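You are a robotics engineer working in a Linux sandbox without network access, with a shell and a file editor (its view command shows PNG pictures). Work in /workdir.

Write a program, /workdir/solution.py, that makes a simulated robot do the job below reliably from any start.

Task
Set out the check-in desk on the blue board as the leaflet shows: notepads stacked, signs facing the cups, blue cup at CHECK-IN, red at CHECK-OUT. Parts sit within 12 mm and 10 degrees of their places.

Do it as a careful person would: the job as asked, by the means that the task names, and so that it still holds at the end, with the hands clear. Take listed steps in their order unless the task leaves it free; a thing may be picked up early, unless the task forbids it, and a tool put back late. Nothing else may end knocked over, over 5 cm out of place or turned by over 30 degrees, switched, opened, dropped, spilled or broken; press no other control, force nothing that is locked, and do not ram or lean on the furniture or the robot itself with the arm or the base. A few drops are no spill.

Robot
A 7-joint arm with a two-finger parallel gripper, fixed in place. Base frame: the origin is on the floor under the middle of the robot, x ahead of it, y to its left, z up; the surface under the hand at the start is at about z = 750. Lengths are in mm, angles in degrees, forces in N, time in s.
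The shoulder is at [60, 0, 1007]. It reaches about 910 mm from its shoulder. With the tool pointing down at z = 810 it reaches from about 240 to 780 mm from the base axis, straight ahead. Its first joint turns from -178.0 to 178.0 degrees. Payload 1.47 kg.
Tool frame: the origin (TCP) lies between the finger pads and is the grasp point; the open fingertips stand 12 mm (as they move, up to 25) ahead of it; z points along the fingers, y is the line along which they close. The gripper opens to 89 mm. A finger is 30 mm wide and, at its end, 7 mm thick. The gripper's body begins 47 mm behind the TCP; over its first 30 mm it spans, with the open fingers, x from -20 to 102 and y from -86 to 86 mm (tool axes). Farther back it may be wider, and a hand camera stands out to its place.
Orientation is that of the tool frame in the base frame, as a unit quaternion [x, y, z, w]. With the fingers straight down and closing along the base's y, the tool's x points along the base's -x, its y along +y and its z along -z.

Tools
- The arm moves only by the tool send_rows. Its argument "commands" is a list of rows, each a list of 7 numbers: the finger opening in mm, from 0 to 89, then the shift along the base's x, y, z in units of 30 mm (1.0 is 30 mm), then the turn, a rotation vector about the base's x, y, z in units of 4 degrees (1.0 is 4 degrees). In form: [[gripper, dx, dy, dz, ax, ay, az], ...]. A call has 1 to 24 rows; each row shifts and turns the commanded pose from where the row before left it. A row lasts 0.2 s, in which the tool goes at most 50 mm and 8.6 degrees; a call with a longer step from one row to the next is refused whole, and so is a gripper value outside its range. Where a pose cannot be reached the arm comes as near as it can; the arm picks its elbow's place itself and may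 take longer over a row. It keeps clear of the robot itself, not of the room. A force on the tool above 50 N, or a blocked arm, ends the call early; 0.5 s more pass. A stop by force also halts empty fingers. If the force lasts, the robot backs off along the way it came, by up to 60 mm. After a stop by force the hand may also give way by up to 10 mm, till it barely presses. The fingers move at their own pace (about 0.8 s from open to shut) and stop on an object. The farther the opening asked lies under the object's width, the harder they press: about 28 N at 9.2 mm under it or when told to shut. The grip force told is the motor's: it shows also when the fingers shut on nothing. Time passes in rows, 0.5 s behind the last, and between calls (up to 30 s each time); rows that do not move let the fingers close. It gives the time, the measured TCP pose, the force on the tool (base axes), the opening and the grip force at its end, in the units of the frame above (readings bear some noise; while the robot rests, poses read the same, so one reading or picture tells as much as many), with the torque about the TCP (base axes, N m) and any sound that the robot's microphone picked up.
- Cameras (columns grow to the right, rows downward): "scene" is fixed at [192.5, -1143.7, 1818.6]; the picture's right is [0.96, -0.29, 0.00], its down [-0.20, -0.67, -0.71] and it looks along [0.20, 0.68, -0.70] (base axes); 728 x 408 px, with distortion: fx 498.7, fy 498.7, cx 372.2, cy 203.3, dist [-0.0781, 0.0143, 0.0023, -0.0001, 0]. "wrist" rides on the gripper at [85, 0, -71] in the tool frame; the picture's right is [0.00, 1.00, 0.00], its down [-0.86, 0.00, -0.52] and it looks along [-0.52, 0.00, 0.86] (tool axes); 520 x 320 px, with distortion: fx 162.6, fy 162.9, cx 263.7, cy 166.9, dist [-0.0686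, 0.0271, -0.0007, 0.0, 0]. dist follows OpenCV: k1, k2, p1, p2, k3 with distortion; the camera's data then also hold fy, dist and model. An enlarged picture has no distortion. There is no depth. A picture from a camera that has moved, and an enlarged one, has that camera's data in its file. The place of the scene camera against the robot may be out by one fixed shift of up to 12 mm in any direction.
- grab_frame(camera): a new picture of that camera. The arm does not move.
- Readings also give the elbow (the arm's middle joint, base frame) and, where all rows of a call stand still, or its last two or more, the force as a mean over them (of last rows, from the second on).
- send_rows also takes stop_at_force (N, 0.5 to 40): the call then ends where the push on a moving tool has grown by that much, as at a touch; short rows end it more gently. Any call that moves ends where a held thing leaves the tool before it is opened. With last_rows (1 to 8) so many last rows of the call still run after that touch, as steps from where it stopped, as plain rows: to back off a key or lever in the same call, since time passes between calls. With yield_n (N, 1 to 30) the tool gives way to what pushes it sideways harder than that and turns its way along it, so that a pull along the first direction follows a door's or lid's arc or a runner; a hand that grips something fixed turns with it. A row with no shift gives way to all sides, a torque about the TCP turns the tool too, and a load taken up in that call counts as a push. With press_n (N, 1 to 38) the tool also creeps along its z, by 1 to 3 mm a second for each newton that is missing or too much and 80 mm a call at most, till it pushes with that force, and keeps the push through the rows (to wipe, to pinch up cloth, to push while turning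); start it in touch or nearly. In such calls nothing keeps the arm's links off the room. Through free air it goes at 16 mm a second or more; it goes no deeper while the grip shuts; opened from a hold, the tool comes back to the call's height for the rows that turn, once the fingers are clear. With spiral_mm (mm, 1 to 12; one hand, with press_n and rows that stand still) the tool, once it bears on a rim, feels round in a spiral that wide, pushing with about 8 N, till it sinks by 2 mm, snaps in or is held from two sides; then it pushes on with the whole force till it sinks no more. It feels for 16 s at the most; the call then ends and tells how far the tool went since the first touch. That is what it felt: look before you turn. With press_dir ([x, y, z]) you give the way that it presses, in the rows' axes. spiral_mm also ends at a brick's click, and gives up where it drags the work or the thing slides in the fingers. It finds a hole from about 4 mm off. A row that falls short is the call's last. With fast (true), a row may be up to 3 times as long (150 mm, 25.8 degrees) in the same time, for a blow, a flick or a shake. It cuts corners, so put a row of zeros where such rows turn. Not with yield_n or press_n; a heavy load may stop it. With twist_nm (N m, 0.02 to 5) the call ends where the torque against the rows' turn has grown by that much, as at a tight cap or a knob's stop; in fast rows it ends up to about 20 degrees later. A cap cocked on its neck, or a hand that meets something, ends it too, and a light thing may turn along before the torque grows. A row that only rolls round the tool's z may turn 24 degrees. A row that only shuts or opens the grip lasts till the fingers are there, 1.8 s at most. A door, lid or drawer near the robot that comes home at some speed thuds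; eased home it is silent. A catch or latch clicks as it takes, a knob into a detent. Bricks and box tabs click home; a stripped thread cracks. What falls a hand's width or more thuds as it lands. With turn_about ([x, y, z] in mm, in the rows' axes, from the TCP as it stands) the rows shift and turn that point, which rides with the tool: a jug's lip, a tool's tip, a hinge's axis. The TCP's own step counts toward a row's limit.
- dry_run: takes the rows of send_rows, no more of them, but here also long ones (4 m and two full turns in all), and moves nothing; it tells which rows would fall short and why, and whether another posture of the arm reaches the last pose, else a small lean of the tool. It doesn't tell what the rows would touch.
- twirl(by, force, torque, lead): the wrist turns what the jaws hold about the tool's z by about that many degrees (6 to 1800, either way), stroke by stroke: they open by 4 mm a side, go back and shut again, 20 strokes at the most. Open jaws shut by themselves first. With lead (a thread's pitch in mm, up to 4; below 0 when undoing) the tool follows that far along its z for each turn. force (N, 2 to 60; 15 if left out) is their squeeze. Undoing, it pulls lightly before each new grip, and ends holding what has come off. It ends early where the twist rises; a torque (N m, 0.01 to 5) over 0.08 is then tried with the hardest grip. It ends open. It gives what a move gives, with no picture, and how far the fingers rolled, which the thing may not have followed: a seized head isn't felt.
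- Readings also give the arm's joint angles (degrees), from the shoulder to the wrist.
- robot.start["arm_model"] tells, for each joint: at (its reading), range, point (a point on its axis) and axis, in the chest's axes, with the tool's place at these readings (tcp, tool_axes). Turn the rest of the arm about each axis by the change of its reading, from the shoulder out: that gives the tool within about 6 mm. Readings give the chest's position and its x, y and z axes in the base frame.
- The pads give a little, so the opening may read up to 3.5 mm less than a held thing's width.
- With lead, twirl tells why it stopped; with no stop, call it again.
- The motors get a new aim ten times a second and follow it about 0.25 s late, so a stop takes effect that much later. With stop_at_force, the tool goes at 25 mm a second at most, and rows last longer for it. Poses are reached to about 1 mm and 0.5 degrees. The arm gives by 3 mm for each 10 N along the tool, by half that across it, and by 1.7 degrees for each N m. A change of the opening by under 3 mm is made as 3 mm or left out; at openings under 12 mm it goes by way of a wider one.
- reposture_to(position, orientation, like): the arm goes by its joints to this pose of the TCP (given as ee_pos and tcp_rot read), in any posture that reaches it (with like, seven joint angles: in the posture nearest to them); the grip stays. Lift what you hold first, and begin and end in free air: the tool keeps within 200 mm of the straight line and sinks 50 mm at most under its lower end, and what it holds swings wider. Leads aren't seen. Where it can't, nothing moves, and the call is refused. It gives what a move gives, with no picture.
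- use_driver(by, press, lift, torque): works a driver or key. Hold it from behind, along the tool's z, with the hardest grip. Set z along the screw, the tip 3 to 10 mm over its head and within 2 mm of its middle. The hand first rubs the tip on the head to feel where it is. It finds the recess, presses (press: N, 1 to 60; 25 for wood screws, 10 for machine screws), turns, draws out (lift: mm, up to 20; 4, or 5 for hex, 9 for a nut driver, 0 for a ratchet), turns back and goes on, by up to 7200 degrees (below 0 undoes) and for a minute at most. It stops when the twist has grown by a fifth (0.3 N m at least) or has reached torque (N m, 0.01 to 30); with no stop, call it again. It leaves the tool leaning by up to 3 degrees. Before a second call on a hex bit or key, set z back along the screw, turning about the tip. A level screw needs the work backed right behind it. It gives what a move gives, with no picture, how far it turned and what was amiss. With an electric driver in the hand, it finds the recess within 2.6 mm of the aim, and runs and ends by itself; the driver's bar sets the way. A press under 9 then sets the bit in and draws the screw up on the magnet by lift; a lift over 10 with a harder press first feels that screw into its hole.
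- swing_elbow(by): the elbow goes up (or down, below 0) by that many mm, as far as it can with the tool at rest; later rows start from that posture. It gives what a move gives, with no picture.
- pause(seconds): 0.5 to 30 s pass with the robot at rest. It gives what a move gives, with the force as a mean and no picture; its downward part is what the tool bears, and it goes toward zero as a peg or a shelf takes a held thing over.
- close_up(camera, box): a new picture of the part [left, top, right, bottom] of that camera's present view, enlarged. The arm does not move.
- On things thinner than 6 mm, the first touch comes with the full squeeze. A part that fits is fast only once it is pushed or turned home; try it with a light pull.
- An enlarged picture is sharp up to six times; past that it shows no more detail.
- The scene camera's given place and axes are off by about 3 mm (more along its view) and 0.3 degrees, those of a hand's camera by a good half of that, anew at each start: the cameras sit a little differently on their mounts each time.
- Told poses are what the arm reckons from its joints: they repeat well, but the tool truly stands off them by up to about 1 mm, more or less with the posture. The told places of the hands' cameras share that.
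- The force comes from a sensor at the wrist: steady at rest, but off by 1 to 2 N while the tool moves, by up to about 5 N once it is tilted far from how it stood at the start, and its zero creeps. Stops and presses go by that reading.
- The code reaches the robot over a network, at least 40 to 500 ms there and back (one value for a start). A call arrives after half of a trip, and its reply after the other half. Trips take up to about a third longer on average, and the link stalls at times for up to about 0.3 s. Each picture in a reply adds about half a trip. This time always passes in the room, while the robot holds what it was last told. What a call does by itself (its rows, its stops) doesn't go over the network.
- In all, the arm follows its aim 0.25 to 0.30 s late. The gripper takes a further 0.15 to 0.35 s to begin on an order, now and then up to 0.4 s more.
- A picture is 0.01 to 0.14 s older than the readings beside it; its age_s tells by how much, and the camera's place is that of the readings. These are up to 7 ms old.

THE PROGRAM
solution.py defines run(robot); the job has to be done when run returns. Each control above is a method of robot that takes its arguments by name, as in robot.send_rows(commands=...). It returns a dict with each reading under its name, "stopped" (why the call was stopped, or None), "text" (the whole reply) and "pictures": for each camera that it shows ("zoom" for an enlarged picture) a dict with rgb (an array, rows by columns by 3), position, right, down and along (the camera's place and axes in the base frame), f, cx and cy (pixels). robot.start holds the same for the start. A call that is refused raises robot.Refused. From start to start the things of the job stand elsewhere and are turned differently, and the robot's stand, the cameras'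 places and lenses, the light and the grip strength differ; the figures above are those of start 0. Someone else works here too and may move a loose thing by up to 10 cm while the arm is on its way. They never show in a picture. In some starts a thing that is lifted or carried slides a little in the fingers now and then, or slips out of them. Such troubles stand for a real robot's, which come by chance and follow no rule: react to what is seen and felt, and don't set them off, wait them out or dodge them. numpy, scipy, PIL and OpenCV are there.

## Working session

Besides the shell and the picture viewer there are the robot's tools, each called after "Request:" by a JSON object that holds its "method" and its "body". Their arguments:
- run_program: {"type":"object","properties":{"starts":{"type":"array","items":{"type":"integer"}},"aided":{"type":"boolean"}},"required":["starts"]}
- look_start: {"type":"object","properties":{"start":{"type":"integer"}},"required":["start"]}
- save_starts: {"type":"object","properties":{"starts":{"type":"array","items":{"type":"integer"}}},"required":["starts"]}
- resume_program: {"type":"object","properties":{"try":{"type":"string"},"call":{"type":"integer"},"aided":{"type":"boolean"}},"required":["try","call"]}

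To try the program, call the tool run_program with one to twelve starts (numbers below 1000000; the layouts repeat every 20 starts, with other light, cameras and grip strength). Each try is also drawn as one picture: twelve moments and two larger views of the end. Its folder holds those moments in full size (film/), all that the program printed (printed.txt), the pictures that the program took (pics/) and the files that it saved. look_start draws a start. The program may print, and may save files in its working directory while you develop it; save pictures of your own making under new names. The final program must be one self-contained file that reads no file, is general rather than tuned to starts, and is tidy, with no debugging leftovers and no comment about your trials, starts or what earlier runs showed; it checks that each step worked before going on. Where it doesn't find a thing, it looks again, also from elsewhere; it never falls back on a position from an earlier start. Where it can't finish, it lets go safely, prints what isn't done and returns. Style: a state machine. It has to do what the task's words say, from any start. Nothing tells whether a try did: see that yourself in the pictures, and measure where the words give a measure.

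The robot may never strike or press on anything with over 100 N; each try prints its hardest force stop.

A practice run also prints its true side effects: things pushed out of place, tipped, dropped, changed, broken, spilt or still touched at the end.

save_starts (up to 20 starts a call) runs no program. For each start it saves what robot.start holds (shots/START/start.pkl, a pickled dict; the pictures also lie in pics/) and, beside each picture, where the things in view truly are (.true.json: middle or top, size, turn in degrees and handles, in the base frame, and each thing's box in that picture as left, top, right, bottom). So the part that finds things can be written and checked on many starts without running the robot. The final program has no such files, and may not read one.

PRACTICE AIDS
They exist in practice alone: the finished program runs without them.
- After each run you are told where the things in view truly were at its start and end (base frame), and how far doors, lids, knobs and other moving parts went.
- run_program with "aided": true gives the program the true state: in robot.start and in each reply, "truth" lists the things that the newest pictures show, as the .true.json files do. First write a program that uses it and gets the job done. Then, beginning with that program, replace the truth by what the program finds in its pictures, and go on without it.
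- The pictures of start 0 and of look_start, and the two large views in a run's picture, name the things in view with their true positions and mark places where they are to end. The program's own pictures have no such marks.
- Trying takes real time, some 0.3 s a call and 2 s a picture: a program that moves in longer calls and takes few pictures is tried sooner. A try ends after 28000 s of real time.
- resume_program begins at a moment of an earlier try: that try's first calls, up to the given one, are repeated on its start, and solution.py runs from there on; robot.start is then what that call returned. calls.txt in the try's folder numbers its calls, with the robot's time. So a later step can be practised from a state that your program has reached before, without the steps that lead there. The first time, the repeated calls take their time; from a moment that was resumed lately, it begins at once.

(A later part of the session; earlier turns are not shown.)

View /workdir/dev/m.png

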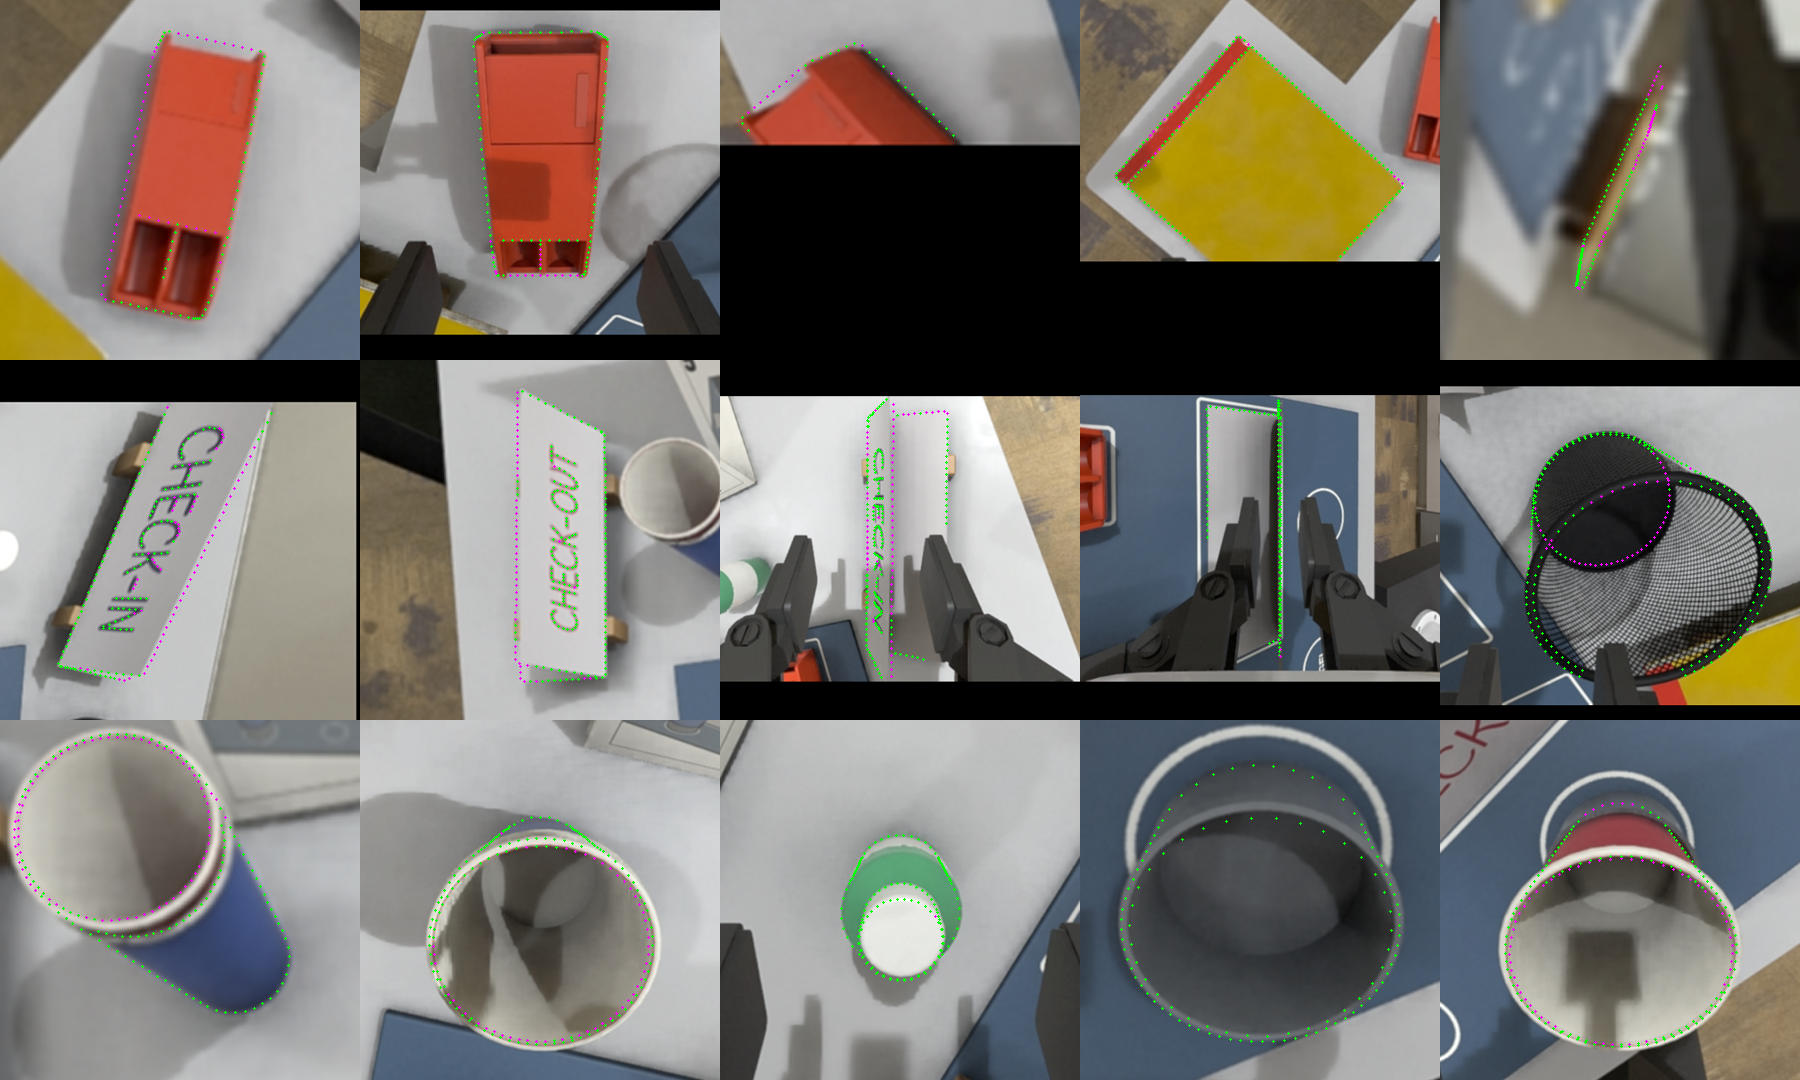

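```bash
cd /workdir; ls; ls src dev; wc -l src/*.py dev/*.py
```

```text
dev
pics
runs
shots
solution.py
src
start0
dev:
base.py
exp1.py
f1.txt
f2.txt
fake.py
geo.py
grip.png
kin.py
leaflet.png
lib.py
log.pkl
logs.py
m.png
mont.py
sheet.png
slides.py
t1.py
t2.py
t3.py
t4.py
t5.py
t6.py
truecal.pkl
truecal.py

src:
a_core.py
b_plan.py
c_see.py
d_view.py
e_find.py
  358 src/a_core.py
  244 src/b_plan.py
  154 src/c_see.py
  213 src/d_view.py
  159 src/e_find.py
   35 dev/base.py
  140 dev/exp1.py
   31 dev/fake.py
   36 dev/geo.py
   36 dev/kin.py
   58 dev/lib.py
    7 dev/logs.py
   15 dev/mont.py
   10 dev/slides.py
   20 dev/t1.py
   18 dev/t2.py
    9 dev/t3.py
   21 dev/t4.py
   22 dev/t5.py
   25 dev/t6.py
   18 dev/truecal.py
 1629 total
```

```bash
cd /workdir; cat src/a_core.py
```

```text
"""Sets out the check-in desk on the blue board, in the order of the leaflet."""
import itertools
from dataclasses import dataclass
from functools import cached_property

import cv2
import numpy as np
from scipy.spatial import ConvexHull
from scipy.spatial.transform import Rotation

# --------------------------------------------------------------------------
# Frames (4 x 4 matrices; mm and degrees)
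# --------------------------------------------------------------------------


def shift(x=0.0, y=0.0, z=0.0):
    T = np.eye(4)
    T[:3, 3] = x, y, z
    return T


def turn(axis, angle):
    T = np.eye(4)
    T[:3, :3] = Rotation.from_euler(axis, angle, degrees=True).as_matrix()
    return T


def flat(x, y, z, yaw):
    return shift(x, y, z) @ turn("z", yaw)


def apply(T, points):
    return np.asarray(points, float) @ T[:3, :3].T + T[:3, 3]


def inverse(T):
    return np.linalg.inv(T)


def wrap(angle):
    return (angle + 180.0) % 360.0 - 180.0


def yaw_of(T):
    return np.degrees(np.arctan2(T[1, 0], T[0, 0]))


def difference(A, B):
    """The shift and the rotation vector that lead from frame A to frame B."""
    return B[:3, 3] - A[:3, 3], Rotation.from_matrix(B[:3, :3] @ A[:3, :3].T).as_rotvec(degrees=True)


def blend(A, B, t):
    move, spin = difference(A, B)
    T = shift(*(A[:3, 3] + t * move))
    T[:3, :3] = Rotation.from_rotvec(t * spin, degrees=True).as_matrix() @ A[:3, :3]
    return T


def line(A, B, step=20.0, swing=5.0):
    """Frames from A (left out) to B, no farther apart than the given step and swing."""
    move, spin = difference(A, B)
    n = max(1, int(np.ceil(max(np.linalg.norm(move) / step, np.linalg.norm(spin) / swing))))
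    return [blend(A, B, (i + 1) / n) for i in range(n)]


def leaning(heading, lean, roll=0.0):
    """The tool pointing down, its tip swung towards `heading` by `lean`, the camera on that side."""
    return turn("z", heading) @ turn("y", -lean) @ turn("x", 180) @ turn("z", roll)


# --------------------------------------------------------------------------
# Shapes of the parts, and their places as the leaflet shows them
# --------------------------------------------------------------------------

TABLE = 750.0
BOARD_THICKNESS = 6.0
RAIL_HEIGHT = 24.0
RACK_BACK = 185.5
PAD_DEPTH, PAD_WIDTH, PAD_THICKNESS = 177.0, 210.0, 5.6
PAD_REST, SIGN_REST = 40.0, 20.0
SIGN_DEPTH, SIGN_WIDTH, SIGN_FACE, SIGN_LEAN = 67.0, 206.0, 55.5, 34.0
HOLDER_FLOOR, NESTING = 4.0, 8.3


def box(x0, x1, y0, y1, z0, z1):
    return "box", np.array([x0 + x1, y0 + y1, z0 + z1]) / 2, np.array([x1 - x0, y1 - y0, z1 - z0]) / 2


def drum(radius, z0, z1):
    return "drum", np.array([0, 0, z0 + z1]) / 2, np.array([radius, radius, (z1 - z0) / 2])


# A part's frame lies in the middle of its foot, with x pointing away from the robot once it is placed.
SOLIDS = {
    "pot": [drum(46, 0, 100)],
    "eraser": [box(-70, 70, -26, 26, 0, 38)],
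    "notepad": [box(-89, 89, -105, 105, 0, 6)],
    "sign": [box(-34, 34, -103, 103, 0, 2), box(-34, -14, -103, 103, 0, 28), box(-18, 0, -103, 103, 0, 47)],
    "holder": [drum(30, 0, 31)],
    "cup": [drum(29, 0, 40), drum(34, 40, 80)],
    "gel": [drum(21, 0, 80), drum(13, 80, 104)],
    "notepad rest": [box(-60, 60, -68, 68, -PAD_REST, 0)],
    "sign rest": [box(-40, 40, -68, 68, -SIGN_REST, 0)],
    "rack": [box(24, RACK_BACK, 52, 68, 0, RAIL_HEIGHT), box(24, RACK_BACK, -68, -52, 0, RAIL_HEIGHT),
             box(RACK_BACK, RACK_BACK + 10, -105, 105, 0, 40)],
    "floor": [box(-2000, 2000, -2000, 2000, -500, 0)],
    "robot": [(shape, middle + offset, half) for offset, (shape, middle, half) in (
        ((60, 0, 0), drum(66, 700, 1067)), ((-105, 178, 0), drum(30, 700, 1600)),
        ((0, 0, 0), box(-140, 160, -125, 235, 600, 742)))],
    "screen": [box(0, 200, -270, 270, -50, 300)],
}
MAST = np.array([(-105, 178, 740), (-105, 178, 1600)])
ROBOT = [("robot", np.eye(4))]
ROUND = ("pot", "holder", "cup", "gel")
PAD_PLACE = RACK_BACK - PAD_DEPTH / 2

# Name, kind and place in the board's frame, in the order of the leaflet's steps.
LEAFLET = [
    ("pen pot", "pot", (115, 200, 0)),
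    ("eraser", "eraser", (115, -200, 0)),
    ("lower notepad", "notepad", (PAD_PLACE, 0, RAIL_HEIGHT)),
    ("upper notepad", "notepad", (PAD_PLACE, 0, RAIL_HEIGHT + PAD_THICKNESS)),
    ("CHECK-IN sign", "sign", (-50, 150, 0)),
    ("CHECK-OUT sign", "sign", (-50, -150, 0)),
    ("CHECK-IN holder", "holder", (-140, 150, 0)),
    ("CHECK-OUT holder", "holder", (-140, -150, 0)),
    ("blue cup", "cup", (-140, 150, HOLDER_FLOOR)),
    ("red cup", "cup", (-140, -150, HOLDER_FLOOR)),
    ("hand gel", "gel", (-140, 0, 0)),
]


def distance(obstacles, points):
    """Distance from each point to the nearest of the obstacles, given as (kind, frame)."""
    nearest = np.full(points.shape[:-1], np.inf)
    for kind, T in obstacles:
        local = (points - T[:3, 3]) @ T[:3, :3]
        for shape, middle, half in SOLIDS[kind]:
            d = np.abs(local - middle)
            if shape == "drum":
                d = np.stack([np.hypot(d[..., 0], d[..., 1]), d[..., 2]], -1) - half[1:]
            else:
                d = d - half
            nearest = np.minimum(nearest, np.linalg.norm(np.maximum(d, 0), axis=-1) + np.minimum(d.max(-1), 0))
    return nearest


def hull_points(kind):
    """Points on the outside of a part, as rows of x, y, z and a radius of zero."""
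    points = []
    for shape, middle, half in SOLIDS[kind]:
        if shape == "drum":
            angles = np.radians(np.arange(0, 360, 30))
            unit = [(np.cos(a), np.sin(a), z) for a in angles for z in (-1, 0, 1)] + [(0, 0, -1)]
        else:
            unit = list(itertools.product(*(np.linspace(-1, 1, 2 + int(h / 13)) for h in half)))
        points.append(middle + half * np.array(unit))
    return np.pad(np.vstack(points), ((0, 0), (0, 1)))


# --------------------------------------------------------------------------
# Model of the hand and the arm
# --------------------------------------------------------------------------

CAMERA_IN_TOOL = np.array([85.0, 0.0, -71.0])
WRIST_IN_TOOL = np.array([0.0, 0.0, -247.0])


def fingertip(opening):
    """How far the fingertips stand ahead of the TCP."""
    return float(np.interp(opening, [0, 25, 50, 70, 89], [24, 24, 22, 18.5, 12]))


def hand_points(opening):
    """Spheres (x, y, z, radius in the tool frame) that outline the hand."""
    tip, half = fingertip(opening), opening / 2
    knuckle_y = np.interp(opening, [4, 25, 50, 89], [54, 63, 73, 86])
    knuckle_z = np.interp(opening, [4, 25, 50, 89], [-39, -42, -52, -70])
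    side = [(x, half + y, tip - z, 0) for x in (-15, 0, 15) for y in (0, 7) for z in (0, 20, 40)]
    side += [(x, half + 14, tip - z, 0) for x in (-8, 8) for z in (9, 28)]
    side += [(0, half + 12, tip - 47, 10), (0, half + 26, tip - 60, 9),
             (0, knuckle_y - 5, knuckle_z - 5, 7), (0, knuckle_y - 9, knuckle_z - 18, 8)]
    side += [(x * hx, y, z, 8) for z, hx in ((-55, 16), (-80, 20), (-110, 25), (-145, 29))
             for x in (-1, 0, 1) for y in (15, 42)]
    side += [(-55, 17, z, 0) for z in (-82, -120)]
    side = np.array(side, float)
    rest = [(91, 0, -84, 23), (60, 0, -110, 10), (0, 0, -180, 48), (0, 0, -220, 46), (0, 0, -260, 50)]
    return np.vstack([side, side * [1, -1, 1, 1], rest])


def clearance(obstacles, frames, spheres):
    """The least gap between the obstacles and the spheres, for each of the frames that carry them."""
    frames = np.reshape(frames, (-1, 4, 4))
    points = spheres[:, :3] @ frames[:, :3, :3].transpose(0, 2, 1) + frames[:, None, :3, 3]
    return (distance(obstacles, points) - spheres[:, 3]).min(1)


class Kinematics:
    """Forward and inverse kinematics for many postures at once."""

    def __init__(self, start):
        model = start["arm_model"]
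        chest = shift(*start["chest position"])
        chest[:3, :3] = np.array(start["chest axes"], float).T
        self.zero = np.array(model["at"], float)
        self.low, self.high = np.array(model["range"], float).T
        self.points = apply(chest, model["point"])
        axes = np.array(model["axis"], float) @ chest[:3, :3].T
        self.axes = axes / np.linalg.norm(axes, axis=1, keepdims=True)
        self.tool = shift(*apply(chest, model["tcp"]))
        self.tool[:3, :3] = Rotation.from_matrix(chest[:3, :3] @ np.array(model["tool_axes"], float).T).as_matrix()
        self.shoulder = self.points[1]

    def forward(self, q):
        """Tool frames, and a point and the axis of each joint."""
        R, t = np.tile(np.eye(3), (len(q), 1, 1)), np.zeros((len(q), 3))
        points, axes = [], []
        for i in range(7):
            points.append(R @ self.points[i] + t)
            axes.append(R @ self.axes[i])
            R = R @ Rotation.from_rotvec(np.outer(q[:, i] - self.zero[i], self.axes[i]), degrees=True).as_matrix()
            t = points[-1] - R @ self.points[i]
        T = np.tile(np.eye(4), (len(q), 1, 1))
        T[:, :3, :3], T[:, :3, 3] = R, t
        return T @ self.tool, np.stack(points, 1), np.stack(axes, 1)

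    def solve(self, goal, q, rounds=40):
        """Postures near q that reach the goal, with the elbow kept up; and by how much they miss it."""
        q = np.array(q, float)
        for i in range(rounds + 1):
            T, points, axes = self.forward(q)
            spin = Rotation.from_matrix(goal[:3, :3] @ T[:, :3, :3].transpose(0, 2, 1)).as_rotvec()
            error = np.hstack([goal[:3, 3] - T[:, :3, 3], 200 * spin])
            if i == rounds:
                return q, np.linalg.norm(error, axis=1)
            J = np.concatenate([np.cross(axes, T[:, None, :3, 3] - points), 200 * axes], 2).transpose(0, 2, 1)
            J_inv = J.transpose(0, 2, 1) @ np.linalg.inv(J @ J.transpose(0, 2, 1) + 50 * np.eye(6))
            wish = 0.3 * (np.clip(self.low + 20 - q, 0, None) - np.clip(q - self.high + 20, 0, None))
            wish[:, 2] -= 0.15 * q[:, 2]
            wish = wish[..., None] * (i < rounds - 2)
            step = (np.degrees(J_inv @ error[..., None]) + wish - J_inv @ J @ wish)[..., 0]
            step *= 20 / np.maximum(np.abs(step).max(1, keepdims=True), 20)
            q = np.clip(q + step, self.low + 2, self.high - 2)

    def bearing(self, point):
        return np.degrees(np.arctan2(point[1] - self.shoulder[1], point[0] - self.shoulder[0]))

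    def postures(self, goal):
        """The distinct elbow-up postures that reach the goal."""
        heading = self.bearing(apply(goal, WRIST_IN_TOOL))
        seeds = [(heading, 10, 0, 110, q5, q6, q7)
                 for q5, q6 in ((0, 60), (0, -40), (90, 70), (-90, 70), (70, -60), (-70, -60)) for q7 in (-100, 0, 100)]
        q, miss = self.solve(goal, seeds)
        found = []
        for posture in q[(miss < 1) & (np.abs(q[:, 2]) < 60)]:
            if all(np.abs(posture - other).max() > 25 for other in found):
                found.append(posture)
        return np.reshape(found, (-1, 7))

    def follow(self, frames, q):
        """Postures along a path (step, posture, joint) from each first posture, and the strain of each."""
        track, strain = [], np.zeros(len(q))
        for T in frames:
            reached, miss = self.solve(T, q, 5)
            margin = np.minimum(reached - self.low, self.high - reached)
            strain = np.maximum(strain, 10 * miss + np.clip(np.abs(reached - q).max(1) - 12, 0, None)
                                + np.clip([25, 20, 25, 8, 25, 15, 30] - margin, 0, None).sum(1)
                                + 0.5 * np.clip(45 - reached[:, 3], 0, None))
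            q = reached
            track.append(q)
        return np.array(track), strain

    def forearm_clearance(self, obstacles, q):
        _, points, axes = self.forward(q)
        spheres = [points[:, 4] - axes[:, 4] * back for back in (0, 70, 140, 210)]
        return (distance(obstacles, np.stack(spheres, 1)) - [60, 48, 48, 52]).min(1)

    def elbow_clearance(self, q):
        return (distance(ROBOT, self.forward(q)[1][:, 2:4]) - [30, 58]).min(1)


# --------------------------------------------------------------------------
# Moving the arm
# --------------------------------------------------------------------------


class Trouble(Exception):
    """A step did not go as planned."""


class Arm:
    def __init__(self, robot):
        self.robot = robot
        self.model = Kinematics(robot.start)
        self.reading = robot.start
        self.opening = float(robot.start["width"])

    @property
    def pose(self):
        T = shift(*self.reading["ee_pos"])
        T[:3, :3] = Rotation.from_quat(self.reading["tcp_rot"]).as_matrix()
        return T

    @property
    def joints(self):
        return np.array(self.reading["joint angles"], float)

    @property
    def width(self):
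        return self.reading["width"]

    @property
    def force(self):
        return np.array(self.reading["contact_force"], float)

    def rows(self, frames):
        rows, last = [], self.pose
        for goal in frames:
            for T in line(last, goal, 45, 8):
                move, spin = difference(last, T)
                rows.append([self.opening, *(move / 30).tolist(), *(spin / 4).tolist()])
                last = T
        return rows

    def follow(self, frames, **guard):
        """Runs through the frames, one a row. Tells why it was stopped, or None."""
        rows = self.rows(frames) + [[self.opening] + [0.0] * 6]
        for i in range(0, len(rows), 24):
            self.reading = self.robot.send_rows(commands=rows[i:i + 24], **guard)
            if self.reading["stopped"]:
                DBG("stopped:", self.reading["stopped"], self.reading["ee_pos"], self.force)
                return self.reading["stopped"]
        DBG("  at", np.round(frames[-1][:3, 3], 1), "err", *np.round(difference(frames[-1], self.pose), 1), "F", self.force, "w", self.width, "q", self.joints.round().astype(int))
        return None

    def move(self, goal, step=25.0, swing=5.0, **guard):
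        return self.follow(line(self.pose, goal, step, swing), **guard)

    def misses(self, goal, by=4.0):
        move, spin = difference(self.pose, goal)
        return np.linalg.norm(move) > by or np.linalg.norm(spin) > by / 2

    def grip(self, opening):
        self.opening = float(opening)
        self.reading = self.robot.send_rows(commands=[[self.opening] + [0.0] * 6] * 3)
        DBG("  grip", opening, "->", self.width, self.reading["gripper_force"], "F", self.force, self.reading["wrist_torque"], self.reading["ee_pos"])
        return self.width

    def rest(self, seconds=0.5):
        self.reading = self.robot.pause(seconds=seconds)

    def reposture(self, goal, q):
        self.reading = self.robot.reposture_to(
            position=goal[:3, 3].tolist(), orientation=Rotation.from_matrix(goal[:3, :3]).as_quat().tolist(),
            like=np.round(q, 1).tolist())
        DBG("  repo", np.round(goal[:3, 3], 1), "err", *np.round(difference(goal, self.pose), 1), "want", np.round(q).astype(int), "q", self.joints.round().astype(int), self.reading["stopped"])
        return self.reading["stopped"]
```

```bash
cd /workdir; cat src/b_plan.py
```

```text
# --------------------------------------------------------------------------
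# Grasps and paths
# --------------------------------------------------------------------------


@dataclass
class Grasp:
    """One way to take and set down a part. Frames are the tool's, relative to the part at rest."""
    way_in: list          # the hovering place, the place round the part, and any move before the jaws shut
    hold: np.ndarray      # relative to the part while it is carried
    landing: np.ndarray   # where the part touches down
    way_out: list         # after the jaws have opened
    opening: float        # on the way in
    squeeze: float        # the opening asked while the part is held
    release: float        # on the way out
    width: tuple          # the range that the opening reads while the part is held
    cost: float = 0.0


def plain_grasp(hold, rise, opening, squeeze, width, cost):
    hover = shift(0, 0, rise) @ hold
    return Grasp([hover, hold], hold, hold, [hover], opening, squeeze, opening, width, cost)


def wall_grasps(radius, height, depth, taper, opening, width):
    """Pinches of a round wall, one finger inside, the tips `depth` below the rim."""
    grasps = []
    for heading, side, lean in itertools.product(range(0, 360, 15), (1, -1), (0, 12, 24, 34)):
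        hold = (turn("z", heading) @ shift(0, side * radius, height) @ turn("x", -side * taper)
                @ shift(0, 0, -depth / 2) @ leaning(0, lean) @ shift(0, 0, depth / 2 - fingertip(0)))
        grasps.append(plain_grasp(hold, depth + 45, opening, 0, width, lean / 8))
    return grasps


def outer_grasps(headings, leans, height, bite, size, opening, squeeze, rise, along=(0,)):
    """Grips across a part from above that bear at `height`, with the tips `bite` beyond that."""
    return [plain_grasp(turn("z", heading) @ shift(x, 0, height) @ leaning(0, lean) @ shift(0, 0, bite - fingertip(size)),
                        rise, opening, squeeze, (size - 9, size + 5), lean / 8 + abs(x) / 10)
            for heading, lean, x in itertools.product(headings, leans, along)]


def sign_grasps():
    """Pinches of the sign's face; the card is never squeezed edge to edge.

    Where the arm cannot reach along the face's slope, the closing jaws tip the sign onto its front edge."""
    grasps = []
    for tip, along, slant, side in itertools.product((0, 17, 34), range(-75, 76, 25), (0, 15, 30, 45, 55), (1, -1)):
        on_face = shift(0, along, SIGN_FACE - 12) @ leaning(90 * side, slant) @ shift(0, 0, 8 - fingertip(0))
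        face, tipped = (shift(-SIGN_DEPTH / 2) @ turn("y", SIGN_LEAN - t) for t in (0, tip))
        hold, entry = face @ on_face, tipped @ on_face
        opening = 22 + 1.8 * SIGN_FACE * np.sin(np.radians(tip))
        grasps.append(Grasp([shift(*tipped[:3, 2] * 65) @ entry, entry], hold, hold, [shift(*face[:3, 2] * 65) @ hold],
                            opening, 0, 20, (-1, 4), abs(along) / 20 + slant / 15 + tip / 6))
    return grasps


def notepad_grasps(overhang):
    """Pinches of the notepad's near edge, which is set down `overhang` short of its place.

    The hand is too deep to lie level over the desk. It comes in pitched down and lifts the edge on its
    lower finger till pad and jaws are parallel; it sets the far edge down first and rolls out the same way."""
    grasps = []
    for pitch, skew, roll in itertools.product((12, 20, 28), (0, -15, 15, -28, 28, -38, 38), (90, -90)):
        def jaws(angle, under):
            """The tool, pitched by the angle, with the edge that far under its middle plane."""
            bite = 24 - 0.15 * abs(skew)
            return turn("y", angle) @ shift(0, 0, under) @ leaning(skew, 90, roll) @ shift(0, 0, bite - fingertip(0))

        def tilted(pivot):
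            return shift(pivot - PAD_DEPTH / 2) @ turn("y", pitch) @ shift(-pivot)

        edge = shift(-PAD_DEPTH / 2)
        entry = edge @ jaws(25, 10)
        lifted = tilted(PAD_DEPTH / 2 + 60) @ jaws(0, PAD_THICKNESS / 2)
        down = shift(-overhang, 0, -1) @ edge @ jaws(34, 13)
        grasps.append(Grasp([shift(-50, 0, 25) @ entry, entry, lifted], edge @ jaws(0, PAD_THICKNESS / 2),
                            shift(-overhang) @ tilted(PAD_DEPTH) @ jaws(0, PAD_THICKNESS / 2),
                            [down, shift(-38, 0, 12) @ down], 28, 0, 26, (1.5, 9), (pitch - 12) / 6 + abs(skew) / 5))
    return grasps


def grasps_for(name, kind):
    every_way = range(0, 360, 15)
    if kind == "pot":
        return wall_grasps(44, 100, 30, 3.5, 26, (-1, 9))
    if kind == "eraser":
        return outer_grasps((0, 180), (0, 12, 24), 22, 10, 52, 72, 40, 70, along=(-10, 0, 10))
    if kind == "notepad":
        return notepad_grasps(16 if name == "lower notepad" else 32)
    if kind == "sign":
        return sign_grasps()
    if kind == "holder":
        return outer_grasps(every_way, (0, 12, 24, 34), 22, 9, 60, 76, 50, 60)
    if name == "red cup":
        return outer_grasps(every_way, (0,), 78.5, 4.5, 68, 80, 62, 45)
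    if kind == "cup":
        return outer_grasps(every_way, (0, 12, 24), 80, 16, 68, 84, 62, 65)
    return outer_grasps(every_way, (0, 12, 24, 34), 62, 10, 42, 62, 30, 85)


def load_points(kind, grasp):
    """The hand with the part in it."""
    part = hull_points(kind)
    part[:, :3] = apply(inverse(grasp.hold), part[:, :3])
    return np.vstack([hand_points(grasp.width[1]), part])


def through(frames, step=20.0, swing=5.0):
    return frames[:1] + [T for A, B in zip(frames, frames[1:]) for T in line(A, B, step, swing)]


@dataclass
class Plan:
    grasp: Grasp
    source: np.ndarray    # the part's frame when it was planned
    spin: float           # a round part is set down turned by this angle
    posture: np.ndarray   # at the hovering place
    frames: list
    cost: float


class Planner:
    def __init__(self, model):
        self.model = model

    def arc(self, A, B, height):
        """The tool's way from A to B, with the wrist going round the robot's column."""
        wrists = [apply(T, WRIST_IN_TOOL) for T in (A, B)]
        radius = [np.hypot(*(w - self.model.shoulder)[:2]) for w in wrists]
        bearing = [self.model.bearing(w) for w in wrists]
        swung = bearing[1] - bearing[0]
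        span = max(np.linalg.norm(difference(A, B)[0]), np.hypot(np.radians(swung) * max(radius), radius[1] - radius[0]))
        n = int(max(span / 22, np.linalg.norm(difference(A, B)[1]) / 4, abs(swung) / 4, 3))
        frames = []
        for t in np.linspace(0, 1, n + 1):
            t = 0.5 * t + 0.5 * t * t * (3 - 2 * t)
            T = turn("z", t * wrap(yaw_of(B @ inverse(A)))) @ blend(A, turn("z", -wrap(yaw_of(B @ inverse(A)))) @ B, t)
            angle, r = np.radians(bearing[0] + t * swung), radius[0] + t * (radius[1] - radius[0])
            wrist = self.model.shoulder[:2] + r * np.array([np.cos(angle), np.sin(angle)])
            T[:3, 3] = *(wrist - (T[:3, :3] @ WRIST_IN_TOOL)[:2]), height
            frames.append(T)
        return frames

    def carry(self, A, B, spheres, obstacles, gap=18.0):
        """The lowest way from A to over B that keeps the spheres clear of the obstacles, or None."""
        frames = np.array(self.arc(A, B, max(A[2, 3], B[2, 3])))
        for rise in range(0, 260, 10):
            raised = shift(0, 0, rise) @ frames
            if all(clearance(obstacles, part, spheres).min() > gap for part in (raised[::6], raised)):
                return line(A, raised[0], 15)[:-1] + list(raised)
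        return None

    def best_posture(self, frames, obstacles):
        """The first posture from which the arm follows the frames most easily, and its cost."""
        q = self.model.postures(frames[0])
        if not len(q):
            return None, np.inf
        track, strain = self.model.follow(frames, q)
        forearm, elbow = (gaps.reshape(track.shape[:2]).min(0) for gaps in (
            self.model.forearm_clearance(obstacles + ROBOT, track.reshape(-1, 7)), self.model.elbow_clearance(track.reshape(-1, 7))))
        cost = (strain + np.clip(25 - forearm, 0, None) + 100 * (forearm < 3) + np.clip(10 - elbow, 0, None) / 4
                + np.abs(track[..., [4, 6]]).max(0).sum(1) / 100)
        return q[cost.argmin()], cost.min()

    def end_cost(self, part, frames, openings, obstacles):
        """For each grasp, how cramped and how awkward the hand is in its frames at one end of the way."""
        tools = part @ np.array(frames)
        things = ROBOT + [o for o in obstacles if o[0] != "floor" and np.linalg.norm((o[1] - part)[:2, 3]) < 500]
        gap = np.zeros(len(tools))
        for opening in set(openings):
            some = np.array(openings) == opening
            gaps = clearance(things, tools[some], hand_points(opening))
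            gap[some] = gaps.reshape(-1, tools.shape[1]).min(1)
        tools = tools[:, -1]
        wrists = tools[:, :3, 3] + tools[:, :3, :3] @ WRIST_IN_TOOL - self.model.shoulder
        reach = np.linalg.norm(wrists, axis=1)
        camera_side = (tools[:, :2, 0] * wrists[:, :2]).sum(1) / np.linalg.norm(wrists[:, :2], axis=1)
        return (np.clip(20 - gap, 0, None) ** 2 / 20 + np.clip(reach - 640, 0, None) / 10 + 1 - camera_side
                + 100 * ((gap < 1) | (reach > 725)))

    def plans(self, kind, source, target, grasps, at_source, at_target, on_the_way):
        """Grasps and postures that suit both ends of the way, the best first."""
        swung = self.model.bearing(target[:3, 3]) - self.model.bearing(source[:3, 3]) + yaw_of(source) - yaw_of(target)
        spins = [swung + extra for extra in (0, -30, 30, -60, 60)] if kind in ROUND else [0]
        first = self.end_cost(source, [g.way_in[:2] for g in grasps], [g.opening for g in grasps], at_source)
        options = []
        for spin in spins:
            last = self.end_cost(target @ turn("z", spin), [[g.way_out[0], g.landing] for g in grasps],
                                 [g.release for g in grasps], at_target)
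            costs = first + last + [g.cost for g in grasps] + abs(spin - spins[0]) / 60
            options += [(cost, i, spin) for i, cost in enumerate(costs) if cost < 100]
        found = []
        for cost, i, spin in sorted(options)[:40]:
            if found and cost + 3 > min(plan.cost for plan in found):
                break
            g, goal = grasps[i], target @ turn("z", spin)
            way = self.carry(source @ g.way_in[-1], goal @ g.landing, load_points(kind, g), on_the_way)
            if way is not None:
                frames = (through([source @ T for T in g.way_in]) + way[:-1]
                          + through([way[-1]] + [goal @ T for T in [g.landing] + g.way_out]))
                posture, strain = self.best_posture(frames, on_the_way)
                if strain < 100:
                    found.append(Plan(g, source, spin, posture, frames, cost + strain))
        found.sort(key=lambda plan: plan.cost)
        DBG("  plans", len(found), [(round(float(b.cost), 1), round(b.grasp.cost, 1), b.grasp.opening, np.round(b.grasp.hold[:3, 2], 2).tolist(), np.round(b.grasp.hold[:3, 3]).tolist(), round(b.spin), b.posture.round().tolist()) for b in found[:1]])
        return found

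    def swing_is_free(self, q0, q1, spheres, obstacles):
        """Whether the arm stays clear when its joints go evenly from one posture to the other."""
        q = np.linspace(q0, q1, int(np.abs(q1 - q0).max() / 3) + 2)
        tools, steps = self.model.forward(q)[0], np.arange(len(q))
        to_things, to_robot = (np.minimum(clearance(things, tools, spheres), self.model.forearm_clearance(things, q))
                               for things in (obstacles, ROBOT))
        for gaps, margin in ((to_things, 45), (to_robot, 15), (self.model.elbow_clearance(q), 8)):
            needed = np.minimum(margin, np.minimum(gaps[0] - 3 + 1.5 * steps, gaps[-1] - 3 + 1.5 * steps[::-1]))
            if (gaps < needed).any():
                return False
        return True

    def route(self, start, q0, goal, q1, spheres, obstacles):
        """How far to rise before and to sink after a swing, and the postures that the swing goes through."""
        rises = (0, 50, 100, 160, 220)
        ends = []
        for T, q in ((start, q0), (goal, q1)):
            raised = [(0, q)]
            for rise in rises[1:]:
                (q,), (miss,) = self.model.solve(shift(0, 0, rise) @ T, [q], 12)
                if miss > 2 or self.model.forearm_clearance(ROBOT, q[None])[0] < 5:
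                    break
                raised.append((rise, q))
            ends.append(raised)
        pairs = sorted(itertools.product(*ends), key=lambda pair: pair[0][0] + pair[1][0])
        for share in (None, 0.5, 0.0, 1.0):
            for (up, first), (down, last) in pairs:
                postures = [first, last]
                if share is not None:
                    between = first + share * (last - first)
                    bearing = np.clip(self.model.bearing(blend(start, goal, share)[:3, 3]), -70, 70)
                    postures.insert(1, np.array([bearing, -10, 0, 110, between[4] / 2, 60, between[6]]))
                if all(self.swing_is_free(a, b, spheres, obstacles) for a, b in zip(postures, postures[1:])):
                    return up, postures[1:], down
        return None
```

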